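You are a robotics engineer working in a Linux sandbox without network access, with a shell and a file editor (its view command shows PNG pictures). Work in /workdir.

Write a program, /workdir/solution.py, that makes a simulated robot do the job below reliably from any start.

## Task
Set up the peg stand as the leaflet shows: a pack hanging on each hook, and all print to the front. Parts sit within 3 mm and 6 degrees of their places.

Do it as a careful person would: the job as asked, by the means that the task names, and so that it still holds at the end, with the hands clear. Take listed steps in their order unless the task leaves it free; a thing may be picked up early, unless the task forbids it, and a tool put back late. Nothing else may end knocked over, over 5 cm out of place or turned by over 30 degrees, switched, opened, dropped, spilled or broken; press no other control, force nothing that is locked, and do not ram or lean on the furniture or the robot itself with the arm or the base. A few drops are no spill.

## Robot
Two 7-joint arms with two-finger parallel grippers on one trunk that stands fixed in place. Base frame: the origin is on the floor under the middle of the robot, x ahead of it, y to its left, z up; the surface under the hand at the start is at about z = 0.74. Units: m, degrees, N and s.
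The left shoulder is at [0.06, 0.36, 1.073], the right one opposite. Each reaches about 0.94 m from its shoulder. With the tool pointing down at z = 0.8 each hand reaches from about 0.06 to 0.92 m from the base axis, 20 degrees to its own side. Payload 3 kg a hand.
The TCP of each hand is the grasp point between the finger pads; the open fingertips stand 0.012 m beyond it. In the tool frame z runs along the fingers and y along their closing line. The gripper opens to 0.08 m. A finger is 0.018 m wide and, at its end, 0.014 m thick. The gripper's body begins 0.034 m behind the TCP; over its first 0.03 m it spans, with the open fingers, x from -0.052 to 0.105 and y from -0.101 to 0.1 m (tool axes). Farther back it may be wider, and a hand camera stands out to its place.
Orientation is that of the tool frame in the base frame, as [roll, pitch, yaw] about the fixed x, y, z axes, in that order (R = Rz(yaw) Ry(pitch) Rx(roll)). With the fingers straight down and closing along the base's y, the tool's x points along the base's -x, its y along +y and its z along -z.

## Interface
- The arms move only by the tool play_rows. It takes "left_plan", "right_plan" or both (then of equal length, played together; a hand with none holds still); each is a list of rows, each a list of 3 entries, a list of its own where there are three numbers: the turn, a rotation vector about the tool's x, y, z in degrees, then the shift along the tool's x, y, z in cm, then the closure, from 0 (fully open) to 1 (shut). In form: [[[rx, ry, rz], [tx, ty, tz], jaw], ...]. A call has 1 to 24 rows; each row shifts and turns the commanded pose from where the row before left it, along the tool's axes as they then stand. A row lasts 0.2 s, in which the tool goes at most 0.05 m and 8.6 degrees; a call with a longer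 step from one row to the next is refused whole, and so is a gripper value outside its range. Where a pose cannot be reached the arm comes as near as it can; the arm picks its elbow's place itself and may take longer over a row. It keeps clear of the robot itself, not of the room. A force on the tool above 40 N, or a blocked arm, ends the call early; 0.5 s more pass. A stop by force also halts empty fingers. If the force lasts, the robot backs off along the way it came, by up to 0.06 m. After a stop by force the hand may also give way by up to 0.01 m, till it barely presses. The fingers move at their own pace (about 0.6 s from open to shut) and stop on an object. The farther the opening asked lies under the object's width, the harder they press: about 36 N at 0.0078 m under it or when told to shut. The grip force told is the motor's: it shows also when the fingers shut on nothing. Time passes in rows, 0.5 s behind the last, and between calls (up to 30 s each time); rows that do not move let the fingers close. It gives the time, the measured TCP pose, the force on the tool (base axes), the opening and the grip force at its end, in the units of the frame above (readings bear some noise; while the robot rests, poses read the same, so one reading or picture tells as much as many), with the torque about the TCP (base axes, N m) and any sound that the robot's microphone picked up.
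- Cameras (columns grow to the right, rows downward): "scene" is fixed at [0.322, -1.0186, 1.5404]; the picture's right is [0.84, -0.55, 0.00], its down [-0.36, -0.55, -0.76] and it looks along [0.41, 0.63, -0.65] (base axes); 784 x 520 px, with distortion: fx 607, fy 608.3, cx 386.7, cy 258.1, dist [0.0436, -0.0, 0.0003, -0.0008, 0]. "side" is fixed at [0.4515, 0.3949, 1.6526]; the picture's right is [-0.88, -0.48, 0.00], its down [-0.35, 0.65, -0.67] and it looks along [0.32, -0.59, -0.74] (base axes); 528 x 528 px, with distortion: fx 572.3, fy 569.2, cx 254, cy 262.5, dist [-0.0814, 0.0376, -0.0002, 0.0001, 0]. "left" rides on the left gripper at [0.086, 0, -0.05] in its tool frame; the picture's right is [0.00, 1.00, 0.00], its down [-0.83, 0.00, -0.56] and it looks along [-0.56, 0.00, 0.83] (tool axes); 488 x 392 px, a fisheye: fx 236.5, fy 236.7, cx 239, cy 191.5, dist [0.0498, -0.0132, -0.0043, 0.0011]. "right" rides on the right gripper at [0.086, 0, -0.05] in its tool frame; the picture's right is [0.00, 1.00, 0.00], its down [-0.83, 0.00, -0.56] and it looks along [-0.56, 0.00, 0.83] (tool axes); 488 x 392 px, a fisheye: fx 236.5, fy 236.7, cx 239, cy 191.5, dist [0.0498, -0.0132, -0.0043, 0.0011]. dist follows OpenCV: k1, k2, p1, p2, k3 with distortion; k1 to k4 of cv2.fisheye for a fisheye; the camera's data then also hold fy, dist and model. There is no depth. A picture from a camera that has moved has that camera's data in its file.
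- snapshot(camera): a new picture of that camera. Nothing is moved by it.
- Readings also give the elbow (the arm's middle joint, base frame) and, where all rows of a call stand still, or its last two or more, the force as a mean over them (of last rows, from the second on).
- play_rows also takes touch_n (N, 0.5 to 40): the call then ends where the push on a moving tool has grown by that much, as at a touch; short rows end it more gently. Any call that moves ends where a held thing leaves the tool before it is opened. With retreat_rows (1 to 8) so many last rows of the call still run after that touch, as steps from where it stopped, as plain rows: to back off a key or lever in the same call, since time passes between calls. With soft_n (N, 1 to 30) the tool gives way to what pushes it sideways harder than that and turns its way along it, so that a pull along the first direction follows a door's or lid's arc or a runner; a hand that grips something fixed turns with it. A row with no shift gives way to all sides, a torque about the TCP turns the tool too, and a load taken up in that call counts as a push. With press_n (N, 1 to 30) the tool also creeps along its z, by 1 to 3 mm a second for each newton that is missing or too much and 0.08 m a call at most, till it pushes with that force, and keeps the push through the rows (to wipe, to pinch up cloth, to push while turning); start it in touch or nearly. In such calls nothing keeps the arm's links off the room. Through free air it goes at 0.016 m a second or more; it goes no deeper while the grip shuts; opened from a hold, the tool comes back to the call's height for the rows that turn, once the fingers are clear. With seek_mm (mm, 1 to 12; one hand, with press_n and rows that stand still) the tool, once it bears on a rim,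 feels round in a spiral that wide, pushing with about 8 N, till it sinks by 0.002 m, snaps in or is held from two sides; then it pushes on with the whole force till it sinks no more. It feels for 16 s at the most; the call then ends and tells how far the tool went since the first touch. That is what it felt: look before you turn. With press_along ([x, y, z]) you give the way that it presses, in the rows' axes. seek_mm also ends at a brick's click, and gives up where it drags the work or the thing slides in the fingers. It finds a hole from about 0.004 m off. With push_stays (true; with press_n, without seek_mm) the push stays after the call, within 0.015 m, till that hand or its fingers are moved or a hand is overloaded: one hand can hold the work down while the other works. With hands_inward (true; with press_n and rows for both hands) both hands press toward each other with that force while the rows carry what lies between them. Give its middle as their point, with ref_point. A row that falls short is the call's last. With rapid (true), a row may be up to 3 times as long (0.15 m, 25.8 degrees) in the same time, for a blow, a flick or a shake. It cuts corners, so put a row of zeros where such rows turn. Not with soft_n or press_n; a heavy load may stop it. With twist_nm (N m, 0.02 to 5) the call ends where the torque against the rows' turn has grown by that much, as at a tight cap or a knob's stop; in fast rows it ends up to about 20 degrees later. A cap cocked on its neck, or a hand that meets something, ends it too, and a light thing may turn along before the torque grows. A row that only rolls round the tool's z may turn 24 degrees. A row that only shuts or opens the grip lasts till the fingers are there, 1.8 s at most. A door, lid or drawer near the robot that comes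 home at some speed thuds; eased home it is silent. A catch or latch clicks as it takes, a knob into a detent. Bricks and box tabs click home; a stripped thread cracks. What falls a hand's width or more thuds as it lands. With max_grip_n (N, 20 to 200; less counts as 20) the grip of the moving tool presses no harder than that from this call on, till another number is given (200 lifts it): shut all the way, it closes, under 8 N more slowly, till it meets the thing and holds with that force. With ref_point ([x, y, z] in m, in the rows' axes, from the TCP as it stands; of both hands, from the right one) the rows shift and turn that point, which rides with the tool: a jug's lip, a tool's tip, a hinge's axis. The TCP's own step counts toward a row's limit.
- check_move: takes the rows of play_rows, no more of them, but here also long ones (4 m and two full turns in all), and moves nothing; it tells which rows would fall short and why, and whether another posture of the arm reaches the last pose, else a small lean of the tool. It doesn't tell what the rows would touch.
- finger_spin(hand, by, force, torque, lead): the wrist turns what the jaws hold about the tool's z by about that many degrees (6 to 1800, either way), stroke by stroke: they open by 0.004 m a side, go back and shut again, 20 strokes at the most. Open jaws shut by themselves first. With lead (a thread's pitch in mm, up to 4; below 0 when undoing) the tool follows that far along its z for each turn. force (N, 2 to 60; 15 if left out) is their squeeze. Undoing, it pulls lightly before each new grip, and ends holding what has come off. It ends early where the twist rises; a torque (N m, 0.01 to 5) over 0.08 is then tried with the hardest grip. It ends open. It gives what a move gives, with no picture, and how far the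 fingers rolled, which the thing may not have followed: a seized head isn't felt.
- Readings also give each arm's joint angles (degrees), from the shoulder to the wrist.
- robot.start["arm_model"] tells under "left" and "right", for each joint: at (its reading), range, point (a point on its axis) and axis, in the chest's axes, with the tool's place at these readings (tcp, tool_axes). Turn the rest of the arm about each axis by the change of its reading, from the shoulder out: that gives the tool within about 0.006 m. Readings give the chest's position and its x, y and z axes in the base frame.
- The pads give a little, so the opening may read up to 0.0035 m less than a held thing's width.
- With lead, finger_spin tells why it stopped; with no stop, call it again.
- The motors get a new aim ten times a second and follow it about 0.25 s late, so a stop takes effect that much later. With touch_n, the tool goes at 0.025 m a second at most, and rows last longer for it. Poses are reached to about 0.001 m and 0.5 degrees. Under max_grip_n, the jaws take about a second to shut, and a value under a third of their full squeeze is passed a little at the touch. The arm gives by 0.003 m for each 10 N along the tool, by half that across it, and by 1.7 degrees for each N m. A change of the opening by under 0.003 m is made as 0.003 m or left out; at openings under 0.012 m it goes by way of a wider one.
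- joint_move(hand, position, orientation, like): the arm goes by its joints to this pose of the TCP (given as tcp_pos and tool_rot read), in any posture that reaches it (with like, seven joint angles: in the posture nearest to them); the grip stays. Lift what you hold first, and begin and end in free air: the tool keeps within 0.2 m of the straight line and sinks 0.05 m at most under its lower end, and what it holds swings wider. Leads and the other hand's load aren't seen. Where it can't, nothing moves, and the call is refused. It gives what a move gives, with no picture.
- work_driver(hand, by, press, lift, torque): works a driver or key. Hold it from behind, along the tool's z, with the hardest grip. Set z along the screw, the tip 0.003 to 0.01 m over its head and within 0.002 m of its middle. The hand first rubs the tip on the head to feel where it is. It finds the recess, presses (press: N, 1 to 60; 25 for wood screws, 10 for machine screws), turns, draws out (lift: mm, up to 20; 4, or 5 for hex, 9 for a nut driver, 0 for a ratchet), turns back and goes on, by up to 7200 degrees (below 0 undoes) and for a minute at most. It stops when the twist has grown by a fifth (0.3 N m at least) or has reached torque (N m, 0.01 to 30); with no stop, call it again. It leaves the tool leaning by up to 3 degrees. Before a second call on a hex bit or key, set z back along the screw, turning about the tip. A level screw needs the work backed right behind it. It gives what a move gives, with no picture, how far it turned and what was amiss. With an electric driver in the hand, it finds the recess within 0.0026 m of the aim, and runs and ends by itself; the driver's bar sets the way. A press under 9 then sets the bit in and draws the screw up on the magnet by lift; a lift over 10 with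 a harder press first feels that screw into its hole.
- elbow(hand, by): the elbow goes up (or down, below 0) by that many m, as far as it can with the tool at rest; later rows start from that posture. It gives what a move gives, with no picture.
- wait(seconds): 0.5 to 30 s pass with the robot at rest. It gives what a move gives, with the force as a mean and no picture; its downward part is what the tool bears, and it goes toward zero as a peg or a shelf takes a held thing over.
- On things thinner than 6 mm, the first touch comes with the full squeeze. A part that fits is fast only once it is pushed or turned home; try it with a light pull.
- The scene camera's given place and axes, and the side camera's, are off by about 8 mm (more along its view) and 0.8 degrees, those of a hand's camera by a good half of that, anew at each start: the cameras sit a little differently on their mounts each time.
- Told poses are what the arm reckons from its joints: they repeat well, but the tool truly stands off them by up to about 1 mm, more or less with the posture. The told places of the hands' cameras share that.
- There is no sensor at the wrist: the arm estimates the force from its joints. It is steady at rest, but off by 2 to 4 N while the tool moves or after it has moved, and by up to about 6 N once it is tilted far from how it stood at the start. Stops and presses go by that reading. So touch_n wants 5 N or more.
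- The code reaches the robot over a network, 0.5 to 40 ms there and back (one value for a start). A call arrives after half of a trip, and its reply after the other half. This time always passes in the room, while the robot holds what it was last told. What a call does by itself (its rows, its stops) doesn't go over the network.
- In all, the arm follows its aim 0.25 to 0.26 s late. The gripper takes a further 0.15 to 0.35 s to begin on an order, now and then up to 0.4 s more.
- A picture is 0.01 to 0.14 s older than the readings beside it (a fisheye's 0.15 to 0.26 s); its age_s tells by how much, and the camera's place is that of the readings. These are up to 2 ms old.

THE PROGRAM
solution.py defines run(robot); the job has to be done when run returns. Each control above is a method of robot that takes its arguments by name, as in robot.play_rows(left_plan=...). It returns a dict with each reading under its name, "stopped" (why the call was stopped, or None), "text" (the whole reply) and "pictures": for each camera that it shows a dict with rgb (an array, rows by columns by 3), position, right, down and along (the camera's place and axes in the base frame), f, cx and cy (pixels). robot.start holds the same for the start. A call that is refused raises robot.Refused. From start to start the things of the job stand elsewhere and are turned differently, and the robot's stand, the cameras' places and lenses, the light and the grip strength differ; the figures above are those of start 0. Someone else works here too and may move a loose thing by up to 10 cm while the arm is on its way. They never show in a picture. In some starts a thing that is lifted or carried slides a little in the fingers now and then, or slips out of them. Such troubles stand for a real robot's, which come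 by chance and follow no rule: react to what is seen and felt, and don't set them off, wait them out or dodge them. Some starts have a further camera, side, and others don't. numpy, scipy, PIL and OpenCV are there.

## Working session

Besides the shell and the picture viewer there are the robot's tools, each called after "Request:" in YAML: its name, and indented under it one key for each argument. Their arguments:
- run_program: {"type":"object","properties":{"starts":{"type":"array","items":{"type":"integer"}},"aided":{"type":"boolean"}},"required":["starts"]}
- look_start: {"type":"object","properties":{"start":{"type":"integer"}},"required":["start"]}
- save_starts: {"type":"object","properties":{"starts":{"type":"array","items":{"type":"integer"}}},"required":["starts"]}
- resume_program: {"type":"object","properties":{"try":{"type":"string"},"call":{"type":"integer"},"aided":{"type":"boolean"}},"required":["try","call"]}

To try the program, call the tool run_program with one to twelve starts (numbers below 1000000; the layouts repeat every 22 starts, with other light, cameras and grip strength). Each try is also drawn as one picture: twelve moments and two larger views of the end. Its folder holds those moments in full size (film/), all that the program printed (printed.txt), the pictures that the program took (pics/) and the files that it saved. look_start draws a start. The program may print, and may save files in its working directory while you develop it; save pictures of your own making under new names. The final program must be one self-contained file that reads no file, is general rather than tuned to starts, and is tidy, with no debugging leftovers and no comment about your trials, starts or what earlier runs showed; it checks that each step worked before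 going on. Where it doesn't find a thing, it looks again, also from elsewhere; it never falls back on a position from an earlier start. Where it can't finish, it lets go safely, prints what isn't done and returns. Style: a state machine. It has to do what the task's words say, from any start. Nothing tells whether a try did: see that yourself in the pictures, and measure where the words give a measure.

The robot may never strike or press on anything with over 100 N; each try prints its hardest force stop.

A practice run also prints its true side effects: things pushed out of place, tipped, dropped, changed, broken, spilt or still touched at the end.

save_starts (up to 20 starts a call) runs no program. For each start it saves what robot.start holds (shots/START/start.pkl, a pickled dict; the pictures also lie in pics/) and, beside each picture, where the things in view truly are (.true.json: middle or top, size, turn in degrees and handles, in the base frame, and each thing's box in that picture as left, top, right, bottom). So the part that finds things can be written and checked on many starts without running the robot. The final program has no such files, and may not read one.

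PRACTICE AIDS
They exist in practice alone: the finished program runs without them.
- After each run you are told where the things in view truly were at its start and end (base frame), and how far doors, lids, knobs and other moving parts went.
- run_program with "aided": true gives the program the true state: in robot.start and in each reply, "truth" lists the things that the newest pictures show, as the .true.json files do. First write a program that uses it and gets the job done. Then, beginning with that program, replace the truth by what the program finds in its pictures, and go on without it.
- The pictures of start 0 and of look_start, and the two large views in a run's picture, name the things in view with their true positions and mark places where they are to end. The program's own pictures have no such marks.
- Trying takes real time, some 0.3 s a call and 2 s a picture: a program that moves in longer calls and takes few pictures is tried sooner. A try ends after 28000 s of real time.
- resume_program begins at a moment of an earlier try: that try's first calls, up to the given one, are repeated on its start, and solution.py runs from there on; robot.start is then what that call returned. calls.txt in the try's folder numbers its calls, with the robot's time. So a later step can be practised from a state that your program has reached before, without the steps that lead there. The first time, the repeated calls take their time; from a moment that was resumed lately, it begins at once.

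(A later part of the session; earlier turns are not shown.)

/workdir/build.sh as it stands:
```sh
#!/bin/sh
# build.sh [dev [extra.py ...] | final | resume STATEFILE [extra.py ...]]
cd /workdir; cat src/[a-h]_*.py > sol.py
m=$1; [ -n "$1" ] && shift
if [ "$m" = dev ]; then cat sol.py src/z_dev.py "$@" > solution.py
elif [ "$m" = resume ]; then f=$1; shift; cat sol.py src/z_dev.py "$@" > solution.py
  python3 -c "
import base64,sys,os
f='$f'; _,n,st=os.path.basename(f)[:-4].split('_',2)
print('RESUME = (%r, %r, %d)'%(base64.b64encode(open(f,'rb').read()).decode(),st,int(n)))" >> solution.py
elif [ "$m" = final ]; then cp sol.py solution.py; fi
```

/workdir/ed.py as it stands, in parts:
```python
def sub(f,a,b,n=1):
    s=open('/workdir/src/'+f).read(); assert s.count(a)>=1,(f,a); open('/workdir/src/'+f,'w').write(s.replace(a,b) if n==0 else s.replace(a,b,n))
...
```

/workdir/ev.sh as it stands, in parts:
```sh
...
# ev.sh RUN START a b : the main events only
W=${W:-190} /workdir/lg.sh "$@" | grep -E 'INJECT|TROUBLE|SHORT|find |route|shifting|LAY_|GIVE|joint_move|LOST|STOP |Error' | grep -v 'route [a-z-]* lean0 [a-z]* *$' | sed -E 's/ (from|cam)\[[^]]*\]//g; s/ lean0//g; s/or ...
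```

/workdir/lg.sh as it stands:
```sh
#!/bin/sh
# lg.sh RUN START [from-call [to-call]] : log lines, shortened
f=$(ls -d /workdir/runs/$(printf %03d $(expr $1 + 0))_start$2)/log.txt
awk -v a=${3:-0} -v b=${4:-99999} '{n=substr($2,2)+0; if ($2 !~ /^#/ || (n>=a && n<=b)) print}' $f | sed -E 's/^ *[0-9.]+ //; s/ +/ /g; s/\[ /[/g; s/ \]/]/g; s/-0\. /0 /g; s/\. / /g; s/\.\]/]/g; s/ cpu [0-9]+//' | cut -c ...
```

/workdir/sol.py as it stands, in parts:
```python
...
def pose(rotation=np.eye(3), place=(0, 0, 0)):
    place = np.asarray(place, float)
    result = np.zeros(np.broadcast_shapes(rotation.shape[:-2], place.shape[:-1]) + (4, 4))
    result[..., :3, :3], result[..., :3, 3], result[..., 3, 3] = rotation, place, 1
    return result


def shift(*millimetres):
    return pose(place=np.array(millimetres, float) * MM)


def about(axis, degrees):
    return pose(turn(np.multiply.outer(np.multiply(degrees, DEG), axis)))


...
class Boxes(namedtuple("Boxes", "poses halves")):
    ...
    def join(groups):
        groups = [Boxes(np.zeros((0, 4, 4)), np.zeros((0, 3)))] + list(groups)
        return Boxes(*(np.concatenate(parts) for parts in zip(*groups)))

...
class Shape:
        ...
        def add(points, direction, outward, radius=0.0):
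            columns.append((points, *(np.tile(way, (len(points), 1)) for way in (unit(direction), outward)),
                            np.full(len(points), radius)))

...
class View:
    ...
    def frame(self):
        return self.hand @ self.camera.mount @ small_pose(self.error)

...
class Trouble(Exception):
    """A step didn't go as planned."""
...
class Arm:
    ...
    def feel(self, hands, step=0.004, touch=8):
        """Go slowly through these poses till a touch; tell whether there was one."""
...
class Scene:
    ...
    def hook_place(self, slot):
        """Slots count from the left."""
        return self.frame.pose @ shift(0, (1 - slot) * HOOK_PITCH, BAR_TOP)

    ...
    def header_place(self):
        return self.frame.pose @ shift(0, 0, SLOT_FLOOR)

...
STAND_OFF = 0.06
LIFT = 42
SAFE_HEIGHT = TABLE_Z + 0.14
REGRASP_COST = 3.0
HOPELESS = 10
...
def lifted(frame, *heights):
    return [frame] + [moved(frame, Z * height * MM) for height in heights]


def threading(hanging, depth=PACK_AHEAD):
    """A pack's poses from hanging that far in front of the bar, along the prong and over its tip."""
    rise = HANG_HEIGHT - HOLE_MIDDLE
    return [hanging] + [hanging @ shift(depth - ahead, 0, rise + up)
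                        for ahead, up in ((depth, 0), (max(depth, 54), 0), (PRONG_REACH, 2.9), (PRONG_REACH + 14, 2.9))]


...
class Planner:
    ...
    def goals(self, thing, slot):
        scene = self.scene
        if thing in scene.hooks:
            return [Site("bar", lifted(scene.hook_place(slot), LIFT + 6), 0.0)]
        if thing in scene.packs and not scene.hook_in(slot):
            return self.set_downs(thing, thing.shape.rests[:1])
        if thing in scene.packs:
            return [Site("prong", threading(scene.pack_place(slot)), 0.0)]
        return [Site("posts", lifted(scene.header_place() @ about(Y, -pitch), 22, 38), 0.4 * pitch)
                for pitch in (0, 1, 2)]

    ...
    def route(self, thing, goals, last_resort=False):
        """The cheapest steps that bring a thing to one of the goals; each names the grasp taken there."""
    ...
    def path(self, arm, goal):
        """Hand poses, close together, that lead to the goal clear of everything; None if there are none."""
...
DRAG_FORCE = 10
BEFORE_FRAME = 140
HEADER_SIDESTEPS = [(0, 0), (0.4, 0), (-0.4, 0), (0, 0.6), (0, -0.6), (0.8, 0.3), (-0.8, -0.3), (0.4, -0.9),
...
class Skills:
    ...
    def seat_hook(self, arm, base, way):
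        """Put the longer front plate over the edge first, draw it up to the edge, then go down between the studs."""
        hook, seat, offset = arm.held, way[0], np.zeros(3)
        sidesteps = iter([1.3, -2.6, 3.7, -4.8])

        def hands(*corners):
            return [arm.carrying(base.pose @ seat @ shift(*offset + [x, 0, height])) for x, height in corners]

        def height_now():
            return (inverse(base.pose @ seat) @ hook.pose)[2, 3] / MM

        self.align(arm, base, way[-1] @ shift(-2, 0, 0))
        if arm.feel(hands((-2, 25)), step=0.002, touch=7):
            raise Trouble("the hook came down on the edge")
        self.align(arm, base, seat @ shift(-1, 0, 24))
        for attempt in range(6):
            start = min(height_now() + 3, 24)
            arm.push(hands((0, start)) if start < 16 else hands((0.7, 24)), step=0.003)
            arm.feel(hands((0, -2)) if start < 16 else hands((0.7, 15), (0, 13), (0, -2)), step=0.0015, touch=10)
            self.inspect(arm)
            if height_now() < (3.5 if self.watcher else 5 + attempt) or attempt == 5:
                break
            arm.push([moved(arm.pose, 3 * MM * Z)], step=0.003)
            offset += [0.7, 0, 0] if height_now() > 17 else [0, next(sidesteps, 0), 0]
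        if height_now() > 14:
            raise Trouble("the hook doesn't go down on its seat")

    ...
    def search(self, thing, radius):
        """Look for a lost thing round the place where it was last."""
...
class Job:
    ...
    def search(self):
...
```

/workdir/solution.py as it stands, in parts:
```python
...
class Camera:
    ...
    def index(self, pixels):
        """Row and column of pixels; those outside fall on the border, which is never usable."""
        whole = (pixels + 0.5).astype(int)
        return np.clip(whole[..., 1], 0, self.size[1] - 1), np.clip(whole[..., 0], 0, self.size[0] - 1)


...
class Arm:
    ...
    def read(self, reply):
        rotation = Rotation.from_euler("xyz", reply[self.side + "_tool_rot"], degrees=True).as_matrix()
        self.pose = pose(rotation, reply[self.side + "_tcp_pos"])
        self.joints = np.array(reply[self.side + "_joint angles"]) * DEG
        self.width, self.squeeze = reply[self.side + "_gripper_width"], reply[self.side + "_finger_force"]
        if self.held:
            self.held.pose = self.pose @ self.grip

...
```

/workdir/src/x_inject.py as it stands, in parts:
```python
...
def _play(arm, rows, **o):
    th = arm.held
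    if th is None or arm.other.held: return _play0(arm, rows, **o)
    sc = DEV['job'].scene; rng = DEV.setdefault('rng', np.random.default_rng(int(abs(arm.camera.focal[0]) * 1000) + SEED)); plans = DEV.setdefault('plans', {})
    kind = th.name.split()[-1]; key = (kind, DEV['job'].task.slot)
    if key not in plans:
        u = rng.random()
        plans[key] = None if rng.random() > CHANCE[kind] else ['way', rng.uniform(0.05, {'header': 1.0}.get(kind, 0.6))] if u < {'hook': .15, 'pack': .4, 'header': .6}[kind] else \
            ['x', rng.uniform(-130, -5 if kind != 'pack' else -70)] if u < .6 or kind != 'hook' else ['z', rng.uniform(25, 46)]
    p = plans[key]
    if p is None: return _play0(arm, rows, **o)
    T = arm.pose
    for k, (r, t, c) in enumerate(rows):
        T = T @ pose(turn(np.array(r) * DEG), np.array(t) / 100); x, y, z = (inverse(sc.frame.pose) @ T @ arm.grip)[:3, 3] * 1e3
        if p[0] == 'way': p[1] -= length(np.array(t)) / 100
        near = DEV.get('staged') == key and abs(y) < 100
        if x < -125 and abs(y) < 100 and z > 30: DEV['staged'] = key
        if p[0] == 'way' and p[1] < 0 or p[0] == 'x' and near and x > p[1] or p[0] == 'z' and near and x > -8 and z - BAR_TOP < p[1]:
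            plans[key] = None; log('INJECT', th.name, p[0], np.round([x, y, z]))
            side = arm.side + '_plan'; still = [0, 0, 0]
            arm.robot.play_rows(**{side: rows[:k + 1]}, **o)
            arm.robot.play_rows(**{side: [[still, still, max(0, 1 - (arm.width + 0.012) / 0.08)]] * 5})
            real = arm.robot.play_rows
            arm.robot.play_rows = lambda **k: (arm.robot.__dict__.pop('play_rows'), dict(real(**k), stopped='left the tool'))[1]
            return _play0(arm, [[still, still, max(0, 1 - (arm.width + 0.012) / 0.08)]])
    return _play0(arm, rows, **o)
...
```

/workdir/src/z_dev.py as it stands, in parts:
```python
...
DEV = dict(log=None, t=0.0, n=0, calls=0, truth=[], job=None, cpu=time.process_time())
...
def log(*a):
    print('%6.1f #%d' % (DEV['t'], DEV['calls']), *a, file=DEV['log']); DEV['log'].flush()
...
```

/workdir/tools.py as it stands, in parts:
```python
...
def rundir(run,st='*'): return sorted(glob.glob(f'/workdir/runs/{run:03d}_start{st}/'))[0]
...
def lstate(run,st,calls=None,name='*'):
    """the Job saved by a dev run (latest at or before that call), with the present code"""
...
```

```bash
cd /workdir && cat > tmp/e.py <<'E'
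import sys; sys.path.insert(0,'/workdir')
from ed import sub
sub('src/f_planner.py','''def threading(hanging,''','''def fronted(place, height):
    """Poses from a place on top of the frame up and out to its front: what falls behind it is out of reach."""
    return lifted(place, height) + [place @ shift(-35, 0, height + 7)]


def threading(hanging,''')
sub('src/f_planner.py','lifted(scene.hook_place(slot), LIFT + 6)','fronted(scene.hook_place(slot), HOOK_ENTRY)')
sub('src/f_planner.py','lifted(scene.header_place() @ about(Y, -pitch), 22, 38)','fronted(scene.header_place() @ about(Y, -pitch), HEADER_ENTRY)')
sub('src/f_planner.py','LIFT = 42\n','LIFT = 42\nHOOK_ENTRY, HEADER_ENTRY = 26.5, 22\n')
sub('src/g_skills.py','BEFORE_FRAME = 140','BEFORE_FRAME = 105')
sub('src/g_skills.py','if arm.feel(hands((-2, 25)), step=0.002, touch=7):\n            raise Trouble("the hook came down on the edge")','if arm.feel(hands((-2, HOOK_ENTRY)), step=0.003):\n            raise Trouble("the hook caught on the edge")')
sub('src/g_skills.py','"""Put the longer front plate over the edge first, draw it up to the edge, then go down between the studs."""','"""Bring the longer front plate before the edge, draw it up to the edge, then go down between the studs."""')
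E
python tmp/e.py && sed -n 43,62p src/g_skills.py && ./build.sh dev && awk 'length>120' sol.py; grep -n "way\[" src/g_skills.py src/h_main.py | cut -c1-140 | head -40; cat ev.sh
```

```text
src/g_skills.py:220:        self.travel(giver, giver.carrying(step.site.way[0]))
src/g_skills.py:223:        if not is_near(thing, step.site.way[0], 10, 6):
src/g_skills.py:230:        arm, start, later = step.arm, step.site.way[0], np.array(step.site.way[1:])
src/g_skills.py:257:            self.try_travel(arm, arm.carrying(base.pose @ shift(-BEFORE_FRAME, 0, 0) @ way[-1]))
src/g_skills.py:258:        self.travel(arm, arm.carrying(site.way[-1]))
src/g_skills.py:259:        self.watch(arm, site.way[0])
src/g_skills.py:277:        arm.move([arm.carrying(way[-1])])
src/g_skills.py:278:        arm.feel([arm.carrying(moved(way[0], 12 * MM * Z))], touch=10)
src/g_skills.py:279:        arm.feel([arm.carrying(moved(way[0], -1.5 * MM * Z))], step=0.002, touch=6)
src/g_skills.py:280:        if arm.held.pose[2, 3] - way[0][2, 3] > 5 * MM:
src/g_skills.py:285:        hook, seat, offset = arm.held, way[0], np.zeros(3)
src/g_skills.py:294:        self.align(arm, base, way[-1] @ shift(-2, 0, 0))
src/g_skills.py:312:        self.align(arm, frame, way[-1])
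src/g_skills.py:313:        if arm.feel(arm.carrying(frame.pose @ way[-2:0:-1]), step=0.005):
src/g_skills.py:315:        self.align(arm, frame, way[1])
src/g_skills.py:316:        arm.feel([arm.carrying(frame.pose @ way[0])], step=0.002)
src/g_skills.py:320:        frame, header, seat = self.scene.frame, arm.held, way[0]
src/g_skills.py:321:        self.align(arm, frame, way[2])
src/g_skills.py:322:        arm.feel([arm.carrying(frame.pose @ way[1])], step=0.003)
src/g_skills.py:323:        self.align(arm, frame, way[1])
src/g_skills.py:351:            if self.try_travel(arm, arm.carrying(site.way[-1])):
#!/bin/sh
# ev.sh RUN START a b : the main events only
W=${W:-190} /workdir/lg.sh "$@" | grep -E 'INJECT|TROUBLE|SHORT|find |route|shifting|LAY_|GIVE|joint_move|LOST|STOP |Error' | grep -v 'route [a-z-]* lean0 [a-z]* *$' | sed -E 's/ (from|cam)\[[^]]*\]//g; s/ lean0//g; s/origin/o/g; s/hand-over/HO/g; s/ right/ R/g; s/ left / L /g; s/\(([-0-9]+\.[0-9]{3})[0-9] ([-0-9]+\.[0-9]{3})[0-9] ([-0-9]+\.[0-9]{3})[0-9]\)/(\1 \2 \3)/g; s/; the commanded.*one//; s/stopped in row//'Traceback (most recent call last):
  File "/workdir/tmp/e.py", line 3, in <module>
    sub('src/f_planner.py','''def threading(hanging,''','''def fronted(place, height):
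    ~~~^^^^^^^^^^^^^^^^^^^^^^^^^^^^^^^^^^^^^^^^^^^^^^^^^^^^^^^^^^^^^^^^^^^^^^^^^^^^^^^
        """Poses from a place on top of the frame up and out to its front: what falls behind it is out of reach."""
        ^^^^^^^^^^^^^^^^^^^^^^^^^^^^^^^^^^^^^^^^^^^^^^^^^^^^^^^^^^^^^^^^^^^^^^^^^^^^^^^^^^^^^^^^^^^^^^^^^^^^^^^^^^^
    ...<2 lines>...
    
    
    def threading(hanging,''')
    ^^^^^^^^^^^^^^^^^^^^^^^^^^
  File "/workdir/ed.py", line 2, in sub
    s=open('/workdir/src/'+f).read(); assert s.count(a)>=1,(f,a); open('/workdir/src/'+f,'w').write(s.replace(a,b) if n==0 else s.replace(a,b,n))
      ~~~~^^^^^^^^^^^^^^^^^^^
FileNotFoundError: [Errno 2] No such file or directory: '/workdir/src/src/f_planner.py'
```

```bash
cd /workdir && sed -i "s#'src/#'#" tmp/e.py && python tmp/e.py && sed -n 43,62p src/g_skills.py && ./build.sh dev && awk 'length>120' sol.py; diff bak/final_h.py sol.py | grep -c '^>' 
cat > tmp/t8.py <<'E'
import sys; sys.path.insert(0,'/workdir')
from tools import *
for st in (111,122,126,127,114,117,120,129):
    seen=set(); out=[]
    for f in sorted(glob.glob(rundir(41,st)+'state_*_plan.bin')):
        m,job=lstate(41,st,int(f.split('state_')[1][:4]),'plan'); th=job.task.thing
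        if 'pack' in th.name or (th.name,job.task.slot) in seen or th.carrier: continue
        seen.add((th.name,job.task.slot)); m.DEV['job']=job; m.DEV['log']=open('/dev/null','w')
        r=job.planner.route(th,job.planner.goals(*job.task))
        out.append('%s%s:%s'%(th.name[:2],job.task.slot,r and '>'.join(s.site.kind[:3]+s.arm.side[0].upper() for s in r)))
    print(st,'%.2f'%job.scene.frame.pose[0,3],*out,flush=True)
E
timeout 550 python tmp/t8.py
```

```text
    def park(self, arm):
        if not arm.held and length(arm.pose[:3, 3] - PARKED[arm.side][:3, 3]) > 0.02:
            self.travel(arm, PARKED[arm.side])
            arm.straighten()

    def get_ready(self, arm):
        """Give an empty hand the table to itself, and its arm the posture that the planner reckons with."""
        self.park(arm.other)
        if arm.is_twisted:
            self.park(arm)

    def withdraw(self, arm):
        """Bring the hand, with what it holds, out from among things."""
        near = Boxes.join([thing.solid for thing in self.scene.known(arm.held)] + [arm.other.solid])
        if self.planner.moving_parts(arm).at(arm.pose).clearance(near)[0] < 0.016:
            arm.feel(arm.carrying(np.array(self.planner.way_out(arm.held)[1:])) if arm.held
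                     else [backed(arm.pose, STAND_OFF)], step=0.005, touch=15)

    # ---- looking

12
111 0.80 ho2:oriR>barR ho1:oriR>barR ho0:oriR>barR heNone:oriL>hanR>posR
122 0.85 ho2:oriR>barR ho1:oriR>barR ho0:oriR>barR heNone:oriL>hanR>posR
126 0.80 ho2:oriR>barR ho1:oriR>barR ho0:oriR>barR heNone:oriL>hanR>posR
127 0.85 ho2:oriR>barR ho1:oriR>barR ho0:oriR>barR heNone:oriL>hanR>posR
114 0.80 ho2:oriR>barR ho1:oriR>barR ho0:oriR>barR heNone:oriR>posR
117 0.80 ho2:oriR>barR ho1:oriR>barR ho0:oriR>barR heNone:oriL>hanR>posR
120 0.80 ho2:oriR>barR ho1:oriR>barR ho0:oriR>barR heNone:oriL>hanR>posR
129 0.80 ho2:oriR>barR ho1:oriR>barR ho0:oriR>barR heNone:oriL>hanR>posR
```

Request:
run_program:
  starts: [408,413,396,399,403,416]
  aided: true

```text
start 408: the program ran to its end; ended at 583 s after 419 calls; force stops 0; side effects: none; picture: runs/058_start408/film.png
truly, at the start (base frame, m): display hook middle [0.73, 0.115, 0.785], turned -90.0 degrees; pack of hair pins middle [0.791, -0.532, 0.793], turned 144.0 degrees; display hook middle [0.73, 0.05, 0.785], turned -90.0 degrees; pack of hair ties middle [0.608, -0.57, 0.793], turned 163.0 degrees; display hook middle [0.73, -0.015, 0.785], turned -90.0 degrees; pack of hair clips middle [0.667, -0.464, 0.793], turned 28.0 degrees; header board middle [0.895, 0.08, 0.781], turned -90.0 degrees; peg stand frame middle [0.81, -0.25, 0.848], turned -90.0 degrees
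truly, at the end (base frame, m): display hook middle [0.82, -0.165, 0.899], turned -90.0 degrees; pack of hair pins middle [0.814, -0.165, 0.839], turned -90.0 degrees; display hook middle [0.82, -0.25, 0.899], turned -90.0 degrees; pack of hair ties middle [0.814, -0.25, 0.839], turned -90.0 degrees; display hook middle [0.82, -0.335, 0.899], turned -90.0 degrees; pack of hair clips middle [0.814, -0.335, 0.839], turned -90.0 degrees; header board middle [0.85, -0.25, 0.975], turned -90.0 degrees
HAND_OVER: the header has slid in the fingers
The stand is set up.

start 413: the program ran to its end; ended at 580 s after 426 calls; force stops 0; side effects: none; picture: runs/058_start413/film.png
truly, at the start (base frame, m): display hook middle [0.73, 0.165, 0.785], turned -90.0 degrees; pack of hair pins middle [0.632, -0.421, 0.793], turned -75.0 degrees; display hook middle [0.73, 0.1, 0.785], turned -90.0 degrees; pack of hair ties middle [0.684, -0.517, 0.793], turned 31.0 degrees; display hook middle [0.73, 0.035, 0.785], turned -90.0 degrees; pack of hair clips middle [0.709, -0.43, 0.793], turned -101.0 degrees; header board middle [0.895, 0.13, 0.781], turned -90.0 degrees; peg stand frame middle [0.81, -0.2, 0.848], turned -90.0 degrees
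truly, at the end (base frame, m): display hook middle [0.82, -0.114, 0.899], turned -90.0 degrees; pack of hair pins middle [0.816, -0.114, 0.839], turned -90.0 degrees; display hook middle [0.82, -0.2, 0.899], turned -90.0 degrees; pack of hair ties middle [0.815, -0.2, 0.839], turned -90.0 degrees; display hook middle [0.82, -0.286, 0.899], turned -90.0 degrees; pack of hair clips middle [0.816, -0.286, 0.839], turned -90.0 degrees; header board middle [0.85, -0.2, 0.975], turned -90.0 degrees
The stand is set up.

start 396: the program ran to its end; ended at 533 s after 380 calls; force stops 1, the hardest at 40 N; side effects: none; picture: runs/058_start396/film.png
truly, at the start (base frame, m): display hook middle [0.68, 0.065, 0.785], turned -90.0 degrees; pack of hair pins middle [0.715, -0.726, 0.793], turned 155.0 degrees; display hook middle [0.68, 0.0, 0.785], turned -90.0 degrees; pack of hair ties middle [0.612, -0.349, 0.793], turned 72.0 degrees; display hook middle [0.68, -0.065, 0.785], turned -90.0 degrees; pack of hair clips middle [0.688, -0.574, 0.793], turned 31.0 degrees; header board middle [0.845, 0.03, 0.781], turned -90.0 degrees; peg stand frame middle [0.76, -0.3, 0.848], turned -90.0 degrees
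truly, at the end (base frame, m): display hook middle [0.77, -0.215, 0.899], turned -90.0 degrees; pack of hair pins middle [0.765, -0.215, 0.839], turned -90.0 degrees; display hook middle [0.77, -0.3, 0.899], turned -90.0 degrees; pack of hair ties middle [0.765, -0.3, 0.839], turned -90.0 degrees; display hook middle [0.77, -0.384, 0.899], turned -90.0 degrees; pack of hair clips middle [0.765, -0.384, 0.839], turned -90.0 degrees; header board middle [0.8, -0.3, 0.975], turned -90.0 degrees
The stand is set up.

start 399: the program ran to its end; ended at 716 s after 488 calls; force stops 0; side effects: none; picture: runs/058_start399/film.png
truly, at the start (base frame, m): display hook middle [0.68, 0.115, 0.785], turned -90.0 degrees; pack of hair pins middle [0.646, -0.611, 0.793], turned 96.0 degrees; display hook middle [0.68, 0.05, 0.785], turned -90.0 degrees; pack of hair ties middle [0.71, -0.507, 0.793], turned -129.0 degrees; display hook middle [0.68, -0.015, 0.785], turned -90.0 degrees; pack of hair clips middle [0.587, -0.475, 0.793], turned -23.0 degrees; header board middle [0.845, 0.08, 0.781], turned -90.0 degrees; peg stand frame middle [0.76, -0.25, 0.848], turned -90.0 degrees
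truly, at the end (base frame, m): display hook middle [0.77, -0.166, 0.899], turned -90.0 degrees; pack of hair pins middle [0.764, -0.166, 0.839], turned -90.0 degrees; display hook middle [0.77, -0.25, 0.899], turned -90.0 degrees; pack of hair ties middle [0.765, -0.25, 0.839], turned -90.0 degrees; display hook middle [0.77, -0.335, 0.899], turned -90.0 degrees; pack of hair clips middle [0.764, -0.335, 0.839], turned -90.0 degrees; header board middle [0.8, -0.25, 0.975], turned -90.0 degrees
PUT: the red pack slipped out of the fingers
The stand is set up.

start 403: the program ran to its end; ended at 1268 s after 824 calls; force stops 0; side effects: none; picture: runs/058_start403/film.png
truly, at the start (base frame, m): display hook middle [0.68, 0.115, 0.785], turned -90.0 degrees; pack of hair pins middle [0.817, -0.567, 0.793], turned -58.0 degrees; display hook middle [0.68, 0.05, 0.785], turned -90.0 degrees; pack of hair ties middle [0.692, -0.638, 0.793], turned -70.0 degrees; display hook middle [0.68, -0.015, 0.785], turned -90.0 degrees; pack of hair clips middle [0.719, -0.525, 0.793], turned -113.0 degrees; header board middle [0.845, 0.08, 0.781], turned -90.0 degrees; peg stand frame middle [0.76, -0.25, 0.848], turned -90.0 degrees
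truly, at the end (base frame, m): display hook middle [0.77, -0.165, 0.899], turned -90.0 degrees; pack of hair pins middle [0.765, -0.165, 0.839], turned -90.0 degrees; display hook middle [0.77, -0.25, 0.899], turned -90.0 degrees; pack of hair ties middle [0.767, -0.25, 0.839], turned -90.0 degrees; display hook middle [0.77, -0.335, 0.899], turned -90.0 degrees; pack of hair clips middle [0.765, -0.336, 0.839], turned -90.0 degrees; header board middle [0.8, -0.25, 0.975], turned -90.0 degrees
PUT: the hook slipped out of the fingers
PUT: the hook slipped out of the fingers
PUT: the hook slipped out of the fingers
PUT: the hook slipped out of the fingers
PUT: the red pack slipped out of the fingers
PUT: the red pack slipped out of the fingers
PUT: the header slipped out of the fingers
The stand is set up.

start 416: the program ran to its end; ended at 529 s after 385 calls; force stops 0; side effects: none; picture: runs/058_start416/film.png
truly, at the start (base frame, m): display hook middle [0.68, 0.215, 0.785], turned -90.0 degrees; pack of hair pins middle [0.741, -0.567, 0.793], turned 63.0 degrees; display hook middle [0.68, 0.15, 0.785], turned -90.0 degrees; pack of hair ties middle [0.759, -0.429, 0.793], turned -60.0 degrees; display hook middle [0.68, 0.085, 0.785], turned -90.0 degrees; pack of hair clips middle [0.579, -0.56, 0.793], turned 25.0 degrees; header board middle [0.845, 0.18, 0.781], turned -90.0 degrees; peg stand frame middle [0.76, -0.15, 0.848], turned -90.0 degrees
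truly, at the end (base frame, m): display hook middle [0.77, -0.065, 0.899], turned -90.0 degrees; pack of hair pins middle [0.765, -0.065, 0.839], turned -90.0 degrees; display hook middle [0.77, -0.15, 0.899], turned -90.0 degrees; pack of hair ties middle [0.765, -0.15, 0.839], turned -90.0 degrees; display hook middle [0.77, -0.235, 0.899], turned -90.0 degrees; pack of hair clips middle [0.765, -0.235, 0.839], turned -90.0 degrees; header board middle [0.8, -0.15, 0.975], turned -90.0 degrees
The stand is set up.
```

```bash
cd /workdir && n=$(grep -n STOP runs/058_start396/log.txt | head -1 | sed -E 's/.*#([0-9]+).*/\1/'); echo call $n; W=230 ./lg.sh 58 396 $((n-22)) $((n+10)) | grep -v "follow\|track" | tail -30; for s in 408 413 396 399 403 416; do echo "== $s: $(grep -c 'feel' runs/058_start$s/log.txt) feel lines; $(grep TROUBLE runs/058_start$s/log.txt | wc -l) troubles"; grep 'header in seat' runs/058_start$s/log.txt | sed -E 's/.*seat//; s/ +/ /g' | tr '\n' ' '; echo; done
```

```text
call 140
#120 CHECK ('hook', 1) mem 265
#124 measure hook [35, 36] met 0.74 moved [-0.3 0.1 -0.6 0 -0.1 0.1] ERR [-0.3 0.2 -0.1] yaw 0.4 tilt 0.6/0
#124 measure frame [35, 36] met 0.82 moved [-0.1 0 -0.2 0 0 -0] ERR [-0.1 0.9 0.2] yaw 0.0 tilt 0.1/0
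#124 CHOOSE ('hook', 1) mem 265
#124 PLAN ('hook', 0) mem 265
#124 route origin lean0 right x[0 -6 22] from[0 -50 87] cam[0 9 5] | bar lean0 right 
#124 PICK ('hook', 0) mem 265
#140 STOP right stopped in row 1 (right hand): the force on the tool passed its limit at 40 N (the readings are from after the stop); the commande F [-1.1, 0.6, -0.7] []
#140 jaws right 0 {'max_grip_n': 200} -> 0.0063 F [-1.1 0.6 -0.7]
#141 PLAN ('hook', 0) mem 265
#141 route bar lean0 right 
#141 PUT ('hook', 0) mem 265
== 408: 6 feel lines; 1 troubles
 [-34.9 0.8 28.6 -0.2 -1.6 0. ]  [-0.3 -0.5 20.6 0.2 -1.3 -0. ]  [ 0.1 -1.6 11.1 -2. -1.2 0. ]  [-0.2 -1.5 10.3 -2.2 -0.8 -0.1]  [ 0.1 0.3 -0.1 -0.5 -1. -0. ] 
== 413: 8 feel lines; 0 troubles
 [-33.6 0.3 29.6 0.1 -1.7 0.3]  [-0.6 -0.4 21.7 -0.2 -1.3 0. ]  [ 0.1 0.1 -0.7 -0.1 -0.9 -0.1] 
== 396: 6 feel lines; 0 troubles
 [-34.6 0.2 30.1 0.9 -0.3 0.2]  [ 0.6 0.5 21.8 0. -0.3 0.1]  [ 0.9 0.3 11. 1.2 -0.8 0. ]  [-0.8 1. 11.1 2.2 0.5 0.2]  [ 0.9 -0.8 0.6 -0.5 -1. 0. ] 
== 399: 4 feel lines; 1 troubles
 [-35.5 1. 28. 0.4 0.2 0.2]  [-0.8 -0.4 21.3 0.1 -0.2 -0. ]  [ 0. -0.3 0.3 -0.4 -0.4 0.1] 
== 403: 9 feel lines; 7 troubles
 [-34.4 -1.1 29. -0.5 -0.2 -0.1]  [ 0.2 0. 21.3 -0. -0.3 -0.1]  [ 0.3 -0.6 -0.5 -0.3 -0. 0. ] 
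== 416: 3 feel lines; 0 troubles
 [-36.4 -0.4 29.1 -0.7 0.5 -0. ]  [-1. -0.6 22.3 -0.1 -0.1 0. ]  [-0.3 -0.2 0.3 0.1 0.2 0.1] 
```

```bash
cd /workdir && sed -n 155,216p src/g_skills.py; W=200 ./lg.sh 58 396 124 150; sed -n 134,143p runs/058_start396/calls.txt; grep -l "passed its limit" runs/0[45]*/log.txt | while read f; do grep "passed its limit" $f | sed -E 's/^ *[0-9.]+ //' | cut -c1-60 | sed "s#^#${f:5:13} #"; done | head -30
```

```text
    def grasp(self, thing, step, views=()):
        """Come round a thing, looking again on the way, and shut the fingers on it."""
        arm, grasp, planned = step.arm, step.grasp, thing.pose
        views = list(views)

        def hand():
            return leant(thing.pose @ grasp.pose, step.site.lean)

        def look_again():
            views.insert(0, arm.look())
            if not self.scene.follow(thing, views, thing.carrier.slack() if thing.carrier else STILL):
                if not thing.carrier:
                    thing.lose()
                raise Trouble(f"the {thing.name} is not where it was")
            if thing.carrier:
                thing.carrier.hold(thing)
            if not is_near(thing, planned, 10, 10):
                raise Trouble(f"the {thing.name} has moved")
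            if len(views) == 1 and self.scene.drop_missing(views):
                raise Trouble("something has been moved")

        arm.grasp = grasp
        arm.jaws(grasp.opening)
        self.travel(arm, backed(hand(), STAND_OFF))
        for here, there in ((STAND_OFF, 0.025), (0.025, 0)):
            look_again()
            arm.move([backed(hand(), here)])
            if arm.feel([backed(hand(), there)], step=0.005) and length(arm.pose[:3, 3] - hand()[:3, 3]) > 3 * MM:
                raise Trouble(f"the fingers met something on the way to the {thing.name}")
        aimed = hand()[:3, 3]
        look_again()
        if thing in self.scene.hooks:  # between the fingers a hook shows too little of itself to tell its distance
            sight = unit(aimed - views[0].frame[:3, 3])
            thing.pose = moved(thing.pose, sight * (sight @ (aimed - hand()[:3, 3])))
        arm.push([hand()])
        askew = angle_between(step.site.lean, np.eye(3)) > 1
        if thing in self.scene.packs:
            arm.pinch()
        else:
            arm.jaws(0, max_grip_n=GENTLE_GRIP if grasp.width > 0.06 or askew or grasp.rough else FULL_GRIP)
        if arm.is_empty or abs(arm.width - grasp.width) > 4.5 * MM and not grasp.rough:
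            arm.jaws(grasp.opening)
            raise Trouble(f"the fingers didn't get hold of the {thing.name}")
        arm.hold(thing)

    def pick(self, thing, step):
        arm = step.arm
        self.get_ready(arm)
        self.grasp(thing, step)
        start = arm.aim
        way = [moved(start, place[:3, 3] - thing.pose[:3, 3]) for place in self.planner.way_out(thing)[1:]]
        for hand in way:
            if all(arm.feel([hand], step=0.004, touch=14) for _ in range(2)):
                arm.feel([start])
                arm.let_go()
                raise Trouble(f"the {thing.name} is stuck")
        thing.pose = arm.clamped(thing.pose)
        if thing is self.scene.header and arm.grasp.width < 0.06:
            arm.hold(thing)
            arm.jaws(0, max_grip_n=FULL_GRIP)
        arm.hold(thing)

#124 follow hook [35, 36] True [1.16, 1.16] moved [-0.1 0 -0.1 0.7 -0.2 0.2] ERR [-0.1 0.1 0.5] yaw 0.4 tilt 0.5/0
#124 measure hook [35, 36] met 0.74 moved [-0.3 0.1 -0.6 0 -0.1 0.1] ERR [-0.3 0.2 -0.1] yaw 0.4 tilt 0.6/0
#124 measure frame [35, 36] met 0.82 moved [-0.1 0 -0.2 0 0 -0] ERR [-0.1 0.9 0.2] yaw 0.0 tilt 0.1/0
#124 CHOOSE ('hook', 1) mem 265
#124 PLAN ('hook', 0) mem 265
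#124 route origin lean0 right x[0 -6 22] from[0 -50 87] cam[0 9 5] | bar lean0 right 
#124 PICK ('hook', 0) mem 265
#130 follow hook [37] True [1.84] moved [0 0.5 0.8 -0.2 0 1] ERR [0.3 0.2 0.2] yaw 0.5 tilt 0.3/1
#134 follow hook [38, 37] True [1.72] moved [0.1 -0.1 0.2 -0.2 0 -0.3] ERR [0.4 0.2 0.4] yaw 0.2 tilt 0.4/1
#138 follow hook [39, 38, 37] True [1.48, 1.49] moved [0.1 0.1 0 -0.1 -0.2 0.3] ERR [0.5 0.2 0.3] yaw 0.5 tilt 0.6/1
#140 STOP right stopped in row 1 (right hand): the force on the tool passed its limit at 40 N (the readings are from after the stop); the commande F [-1.1, 0.6, -0.7] []
#140 jaws right 0 {'max_grip_n': 200} -> 0.0063 F [-1.1 0.6 -0.7]
#141 PLAN ('hook', 0) mem 265
#141 route bar lean0 right 
#141 PUT ('hook', 0) mem 265
#148 follow hook [40, 41] True [1.51, 1.5] moved [0.3 0.1 -3.4 -0.7 0.4 0.3] ERR [0.1 -0.1 0.5] yaw 0.4 tilt 0.7/0
#148 track hook [40, 41] True moved [0.1 0.5 -0.7 -0.7 0.3 0.3] ERR [0 0.3 3.1] yaw 0.4 tilt 0.7/0
134 195.5 s snapshot
135 196.6 s play_rows
136 198.2 s play_rows
137 198.9 s play_rows
138 198.9 s snapshot
139 200.3 s play_rows
140 201.2 s play_rows
141 203.9 s play_rows
142 207.9 s play_rows
143 209.3 s play_rows
045_start165/ #222    STOP right stopped in row 7 (right hand): the force 
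055_start213/ #566    STOP left stopped in row 18 (left hand): the force o
058_start396/ #140    STOP right stopped in row 1 (right hand): the force 
```

```bash
cd /workdir && python - <<'E'
s=open('src/x_inject.py').read()
a=s.index("        plans[key] = None if rng.random()"); b=s.index("    p = plans[key]")
s=s[:a]+"        plans[key] = None if kind == 'pack' else ['x', rng.uniform(-45, -3.5)]\n"+s[b:]
open('src/x_inject2.py','w').write(s)
E
./build.sh dev src/x_inject2.py && python -c "import ast;ast.parse(open('solution.py').read())"
```

```text
(no output)
```

Request:
run_program:
  starts: [418,421,424,427,430,433]
  aided: true

```text
start 418: the program ran to its end; ended at 1685 s after 1055 calls; force stops 0; side effects: none; picture: runs/059_start418/film.png
truly, at the start (base frame, m): display hook middle [0.68, 0.065, 0.785], turned -90.0 degrees; pack of hair pins middle [0.715, -0.726, 0.793], turned 155.0 degrees; display hook middle [0.68, 0.0, 0.785], turned -90.0 degrees; pack of hair ties middle [0.612, -0.349, 0.793], turned 72.0 degrees; display hook middle [0.68, -0.065, 0.785], turned -90.0 degrees; pack of hair clips middle [0.688, -0.574, 0.793], turned 31.0 degrees; header board middle [0.845, 0.03, 0.781], turned -90.0 degrees; peg stand frame middle [0.76, -0.3, 0.848], turned -90.0 degrees
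truly, at the end (base frame, m): display hook middle [0.77, -0.299, 0.899], turned -90.0 degrees; pack of hair pins middle [0.765, -0.215, 0.839], turned -91.0 degrees; display hook middle [0.77, -0.384, 0.899], turned -90.0 degrees; pack of hair ties middle [0.764, -0.3, 0.839], turned -88.0 degrees; display hook middle [0.77, -0.215, 0.899], turned -90.0 degrees; pack of hair clips middle [0.765, -0.384, 0.839], turned -90.0 degrees; header board middle [0.8, -0.3, 0.975], turned -90.0 degrees
PUT: the hook slipped out of the fingers
PUT: the hook slipped out of the fingers
PUT: the hook slipped out of the fingers
PUT: the header slipped out of the fingers
PICK: the header has moved
The stand is set up.

start 421: the program ran to its end; ended at 733 s after 465 calls; force stops 0; side effects: none; picture: runs/059_start421/film.png
truly, at the start (base frame, m): display hook middle [0.68, 0.115, 0.785], turned -90.0 degrees; pack of hair pins middle [0.646, -0.611, 0.793], turned 96.0 degrees; display hook middle [0.68, 0.05, 0.785], turned -90.0 degrees; pack of hair ties middle [0.71, -0.507, 0.793], turned -129.0 degrees; display hook middle [0.68, -0.015, 0.785], turned -90.0 degrees; pack of hair clips middle [0.587, -0.475, 0.793], turned -23.0 degrees; header board middle [0.845, 0.08, 0.781], turned -90.0 degrees; peg stand frame middle [0.76, -0.25, 0.848], turned -90.0 degrees
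truly, at the end (base frame, m): display hook middle [0.77, -0.249, 0.9], turned -90.0 degrees; pack of hair pins middle [0.646, -0.611, 0.793], turned 96.0 degrees; display hook middle [0.77, -0.336, 0.9], turned -90.0 degrees; pack of hair ties middle [0.71, -0.507, 0.793], turned -129.0 degrees; display hook middle [0.847, -0.129, 0.755], turned 38.0 degrees; pack of hair clips middle [0.587, -0.475, 0.793], turned -23.0 degrees; header board middle [0.845, 0.08, 0.781], turned -90.0 degrees
PUT: the hook slipped out of the fingers
PUT: the hook slipped out of the fingers
PUT: the hook slipped out of the fingers
MAKE_ROOM: there is no way to put the hook in its place
MAKE_ROOM: there is no way to put the hook in its place
Not in place: hook, red pack, blue pack, yellow pack, header

start 424: the program ran to its end; ended at 1006 s after 620 calls; force stops 0; side effects: none; picture: runs/059_start424/film.png
truly, at the start (base frame, m): display hook middle [0.68, 0.115, 0.785], turned -90.0 degrees; pack of hair pins middle [0.787, -0.565, 0.793], turned -45.0 degrees; display hook middle [0.68, 0.05, 0.785], turned -90.0 degrees; pack of hair ties middle [0.773, -0.684, 0.793], turned -175.0 degrees; display hook middle [0.68, -0.015, 0.785], turned -90.0 degrees; pack of hair clips middle [0.611, -0.417, 0.793], turned -54.0 degrees; header board middle [0.845, 0.08, 0.781], turned -90.0 degrees; peg stand frame middle [0.76, -0.25, 0.848], turned -90.0 degrees
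truly, at the end (base frame, m): display hook middle [0.53, -0.578, 0.75], turned -161.0 degrees; pack of hair pins middle [0.787, -0.565, 0.793], turned -45.0 degrees; display hook middle [0.847, -0.222, 0.757], turned 163.0 degrees; pack of hair ties middle [0.773, -0.684, 0.793], turned -175.0 degrees; display hook middle [0.77, -0.334, 0.9], turned -90.0 degrees; pack of hair clips middle [0.611, -0.417, 0.793], turned -54.0 degrees; header board middle [0.845, 0.08, 0.781], turned -90.0 degrees
PUT: the hook slipped out of the fingers
PICK: something has been moved
PUT: the hook slipped out of the fingers
PUT: the hook slipped out of the fingers
PUT: the hook slipped out of the fingers
PICK: the fingers didn't get hold of the hook
MAKE_ROOM: there is no way to put the hook in its place
MAKE_ROOM: there is no way to put the hook in its place
Not in place: hook, hook, red pack, blue pack, yellow pack, header

start 427: the program ran to its end; ended at 939 s after 576 calls; force stops 0; side effects: ps hook0 on the floor; picture: runs/059_start427/film.png
truly, at the start (base frame, m): display hook middle [0.68, 0.115, 0.785], turned -90.0 degrees; pack of hair pins middle [0.726, -0.688, 0.793], turned 149.0 degrees; display hook middle [0.68, 0.05, 0.785], turned -90.0 degrees; pack of hair ties middle [0.726, -0.481, 0.793], turned 107.0 degrees; display hook middle [0.68, -0.015, 0.785], turned -90.0 degrees; pack of hair clips middle [0.651, -0.611, 0.793], turned -151.0 degrees; header board middle [0.845, 0.08, 0.781], turned -90.0 degrees; peg stand frame middle [0.76, -0.25, 0.848], turned -90.0 degrees
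truly, at the end (base frame, m): display hook middle [-0.171, -0.661, 0.01], turned 142.0 degrees; pack of hair pins middle [0.726, -0.688, 0.793], turned 149.0 degrees; display hook middle [0.77, -0.336, 0.9], turned -90.0 degrees; pack of hair ties middle [0.726, -0.481, 0.793], turned 107.0 degrees; display hook middle [0.77, -0.249, 0.9], turned -90.0 degrees; pack of hair clips middle [0.651, -0.611, 0.793], turned -151.0 degrees; header board middle [0.845, 0.08, 0.781], turned -90.0 degrees
PUT: the hook slipped out of the fingers
PICK: the hook has moved
PICK: the hook has moved
PUT: the hook slipped out of the fingers
PICK: the fingers met something on the way to the hook
PICK: the fingers met something on the way to the hook
PUT: the hook slipped out of the fingers
Not in place: hook, red pack, blue pack, yellow pack, header

start 430: the program ran to its end; ended at 1438 s after 911 calls; force stops 0; side effects: none; picture: runs/059_start430/film.png
truly, at the start (base frame, m): display hook middle [0.73, 0.115, 0.785], turned -90.0 degrees; pack of hair pins middle [0.791, -0.532, 0.793], turned 144.0 degrees; display hook middle [0.73, 0.05, 0.785], turned -90.0 degrees; pack of hair ties middle [0.608, -0.57, 0.793], turned 163.0 degrees; display hook middle [0.73, -0.015, 0.785], turned -90.0 degrees; pack of hair clips middle [0.667, -0.464, 0.793], turned 28.0 degrees; header board middle [0.895, 0.08, 0.781], turned -90.0 degrees
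truly, at the end (base frame, m): display hook middle [0.82, -0.249, 0.899], turned -90.0 degrees; pack of hair pins middle [0.815, -0.165, 0.839], turned -90.0 degrees; display hook middle [0.82, -0.165, 0.899], turned -90.0 degrees; pack of hair ties middle [0.816, -0.249, 0.839], turned -90.0 degrees; display hook middle [0.82, -0.335, 0.899], turned -90.0 degrees; pack of hair clips middle [0.814, -0.335, 0.839], turned -90.0 degrees; header board middle [0.85, -0.25, 0.975], turned -90.0 degrees
PUT: the hook slipped out of the fingers
PUT: the hook slipped out of the fingers
PUT: the hook slipped out of the fingers
PUT: the header slipped out of the fingers
The stand is set up.

start 433: the program ran to its end; ended at 2205 s after 1388 calls; force stops 0; side effects: none; picture: runs/059_start433/film.png
truly, at the start (base frame, m): display hook middle [0.68, 0.065, 0.785], turned -90.0 degrees; pack of hair pins middle [0.725, -0.533, 0.793], turned -33.0 degrees; display hook middle [0.68, 0.0, 0.785], turned -90.0 degrees; pack of hair ties middle [0.563, -0.444, 0.793], turned -107.0 degrees; display hook middle [0.68, -0.065, 0.785], turned -90.0 degrees; pack of hair clips middle [0.602, -0.538, 0.793], turned -74.0 degrees; header board middle [0.845, 0.03, 0.781], turned -90.0 degrees; peg stand frame middle [0.76, -0.3, 0.848], turned -90.0 degrees
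truly, at the end (base frame, m): display hook middle [0.769, -0.3, 0.899], turned -90.0 degrees; pack of hair pins middle [0.764, -0.215, 0.839], turned -90.0 degrees; display hook middle [0.769, -0.386, 0.899], turned -90.0 degrees; pack of hair ties middle [0.764, -0.3, 0.839], turned -90.0 degrees; display hook middle [0.77, -0.215, 0.899], turned -90.0 degrees; pack of hair clips middle [0.765, -0.386, 0.839], turned -90.0 degrees; header board middle [0.8, -0.301, 0.975], turned -90.0 degrees
PUT: the hook slipped out of the fingers
PUT: the hook slipped out of the fingers
PICK: the hook has moved
PICK: the hook has moved
PICK: the hook has moved
PICK: the hook has moved
PUT: the hook slipped out of the fingers
PUT: the hook slipped out of the fingers
PUT: the hook slipped out of the fingers
PUT: the header slipped out of the fingers
PICK: the header slipped out of the fingers
The stand is set up.
```

```bash
cd /workdir && for s in 418 421 424 427 430 433; do echo "== $s"; ./lg.sh 59 $s | awk '/INJECT|TROUBLE.*slipped/{if($0~/INJECT/){print; w=1}else if(!w){print "  natural: "$0; w=1}} /find (hook|header).*\(/{if(w){print "     "$0; w=0}}' | sed -E 's/\[[0-9, ]+\] \[[-0-9., ]+\]//; s/ERR.*//' | cut -c1-110; done
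```

```text
== 418
#44 INJECT hook x [-35 -85 197]
     #58 find hook  (0.7963 -0.3868 0.7604)[59.8 89.7 63.2] 
#177 INJECT hook x [-19 0 193]
     #191 find hook  (0.8149 -0.2953 0.7604)[-123.5 89.9 -128.6] 
#495 INJECT hook x [-35 85 198]
     #508 find hook  (0.7980 -0.2126 0.7602)[-95.9 89.9 -96.1] 
#850 INJECT header x [-11 0 225]
     #864 find header  (0.6683 -0.3155 0.7550)[133.6 -85.6 -173.7] 
== 421
#44 INJECT hook x [-35 -85 198]
     #58 find hook  (0.8034 -0.3375 0.7606)[93.5 89.9 107.4] 
#173 INJECT hook x [-20 0 193]
     #187 find hook  (0.8155 -0.2487 0.7604)[-83 89.9 -77.8] 
#438 INJECT hook x [-26 85 194]
     #452 find hook  (0.8275 -0.1504 0.7668)[-88.7 -16 -143.5] 
== 424
#43 INJECT hook x [-35 -85 197]
     #57 find hook  (0.7996 -0.3275 0.7606)[9 89.7 21.3] 
#270 INJECT hook x [-20 0 194]
     #284 find hook  (0.7879 -0.3009 0.7627)[90.1 0 -5.5] 
  natural: #361 TROUBLE the hook slipped out of the fingers
     #371 find hook  (0.5947 0.0313 0.7497)[-90.1 0.2 -115.3] 
#539 INJECT hook x [-28 85 196]
     #553 find hook  (0.8161 -0.1820 0.7629)[90.1 0 115.2] 
== 427
#43 INJECT hook x [-35 -85 197]
     #57 find hook  (0.8052 -0.3330 0.7606)[-12.6 89.7 -11.5] 
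#207 INJECT hook x [-19 0 193]
     #221 find hook  (0.7907 -0.2969 0.7633)[90 -0.1 39.7] 
  natural: #457 TROUBLE the hook slipped out of the fingers
== 430
#44 INJECT hook x [-35 -86 197]
     #58 find hook  (0.8182 -0.2853 0.7629)[-90.1 0 7.1] 
#255 INJECT hook x [-20 0 194]
     #270 find hook  (0.8640 -0.2485 0.7601)[-115.9 89.9 -112.2] 
#428 INJECT hook x [-28 86 195]
     #443 find hook  (0.8564 -0.1652 0.7602)[-124.4 89.9 -124.8] 
#703 INJECT header x [-32 0 228]
     #717 find header  (0.6931 -0.2484 0.7430)[0 73.8 -0.2] 
== 433
#43 INJECT hook x [-35 -85 197]
     #57 find hook  (0.7986 -0.3854 0.7602)[81.7 89.9 82] 
#174 INJECT hook x [-19 0 194]
     #188 find hook  (0.8211 -0.2944 0.7603)[-81.2 89.8 -83.7] 
  natural: #391 TROUBLE the hook slipped out of the fingers
     #401 find hook  (0.7679 -0.4354 0.7629)[90.1 0.1 -9.6] 
  natural: #724 TROUBLE the hook slipped out of the fingers
     #735 find hook  (0.6001 0.2283 0.7480)[-127.6 89.9 30.5] 
#811 INJECT hook x [-31 85 196]
     #825 find hook  (0.8075 -0.2178 0.7601)[-157.5 89.8 -151.4] 
#1146 INJECT header x [-35 0 228]
     #1159 find header  (0.6003 -0.2546 0.7432)[-85.6 89.1 -71.9] 
  natural: #1177 TROUBLE the header slipped out of the fingers
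     #1188 find header  (0.6016 -0.2541 0.7456)[-11.1 82.2 0.1] 
```

```bash
cd /workdir && cat > tmp/drops.py <<'E'
import re,glob,sys
rows=[]
for f in sorted(glob.glob('/workdir/runs/0*_start*/log.txt')):
    L=open(f).read().split('\n'); F=None
    for i,l in enumerate(L):
        m=re.search(r'find frame.*?\(([-\d.]+) ([-\d.]+) ',l)
        if m: F=float(m[1]),float(m[2])
        m=re.search(r'INJECT (hook|header) (\w+) \[(.*)\]',l)
        if m and F:
            p=[float(v) for v in m[3].split()]
            if p[0]<-100 or abs(p[1])>110 or p[2]<170: continue
            land=None
            for k in L[i+1:i+60]:
                n=re.search(r'find %s.*?\(([-\d.]+) ([-\d.]+) ([-\d.]+)\)'%m[1],k)
                if n: land=[round((float(n[1])-F[0])*1e3),round((float(n[2])-F[1])*1e3),round((float(n[3])-.74)*1e3)]; break
                if 'INJECT' in k: break
            rows.append((m[1],int(f.split('/')[3][:3])>=59,p[0],p[1],p[2],land,f.split('/')[3]))
for r in sorted(rows,key=lambda r:r[:5]):
    if not r[1]: print(r[0],'at %d %d %d ->'%r[2:5],r[5],r[6][:3])
E
python tmp/drops.py | column -c 200
```

```text
bash: column: command not found
Exception ignored on flushing sys.stdout:
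BrokenPipeError: [Errno 32] Broken pipe
```

```bash
cd /workdir && python tmp/drops.py | sed -E 's/, /,/g' | paste - - - | head -50
```

```text
header at -34 17 275 -> [-243,33,1] 021	header at -29 3 239 -> [-156,-5,8] 021	header at -29 3 239 -> [-211,23,2] 021
header at -27 1 237 -> [-213,-10,2] 021	header at -23 -3 238 -> [-93,28,18] 021	hook at -77 8 244 -> [-16,-6,21] 018
hook at -58 2 212 -> [-17,-2,20] 018	hook at -57 -1 212 -> [-22,-5,20] 042	hook at -56 -1 210 -> [-23,0,20] 018
hook at -56 0 210 -> [-21,-1,21] 018	hook at -56 0 211 -> [-21,1,20] 042	hook at -56 0 212 -> [-18,8,20] 042
hook at -56 1 211 -> [-24,-1,20] 042	hook at -56 1 213 -> [-51,-52,22] 042	hook at -55 0 213 -> [-54,48,23] 042
hook at -28 86 211 -> [11,106,20] 026	hook at -27 84 212 -> [6,82,20] 026	hook at -3 -85 202 -> [-1,-86,165] 042
hook at -3 0 199 -> [-90,39,20] 026	hook at -2 -85 202 -> [-190,-215,30] 018	hook at -2 -85 202 -> [-39,-116,23] 018
hook at -2 -85 202 -> [49,203,108] 018	hook at -2 -85 202 -> [-6,-87,166] 042	hook at -2 -85 203 -> [-60,-89,27] 018
hook at -2 -85 203 -> [-2,-85,184] 042	hook at -2 -85 203 -> [74,-78,163] 042	hook at -2 -85 203 -> [-1,-83,184] 042
hook at -2 -85 203 -> [1,-84,165] 042	hook at -2 0 198 -> [-2,5,167] 026	hook at -2 0 198 -> [-142,-32,10] 026
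hook at -2 0 198 -> [-162,13,10] 026	hook at -2 0 199 -> [-3,3,167] 026	hook at -2 0 199 -> [-180,7,10] 026
hook at -2 0 199 -> [-103,-34,23] 026	hook at -1 0 199 -> [-239,68,11] 026	hook at -1 85 211 -> [-7,90,180] 026
hook at -1 85 212 -> [-7,88,183] 026	hook at 0 84 212 -> [-3,87,179] 026	hook at 0 85 211 -> [-150,72,18] 026
hook at 0 85 212 -> [5,84,165] 026	hook at 0 85 212 -> [-8,91,184] 026	
```

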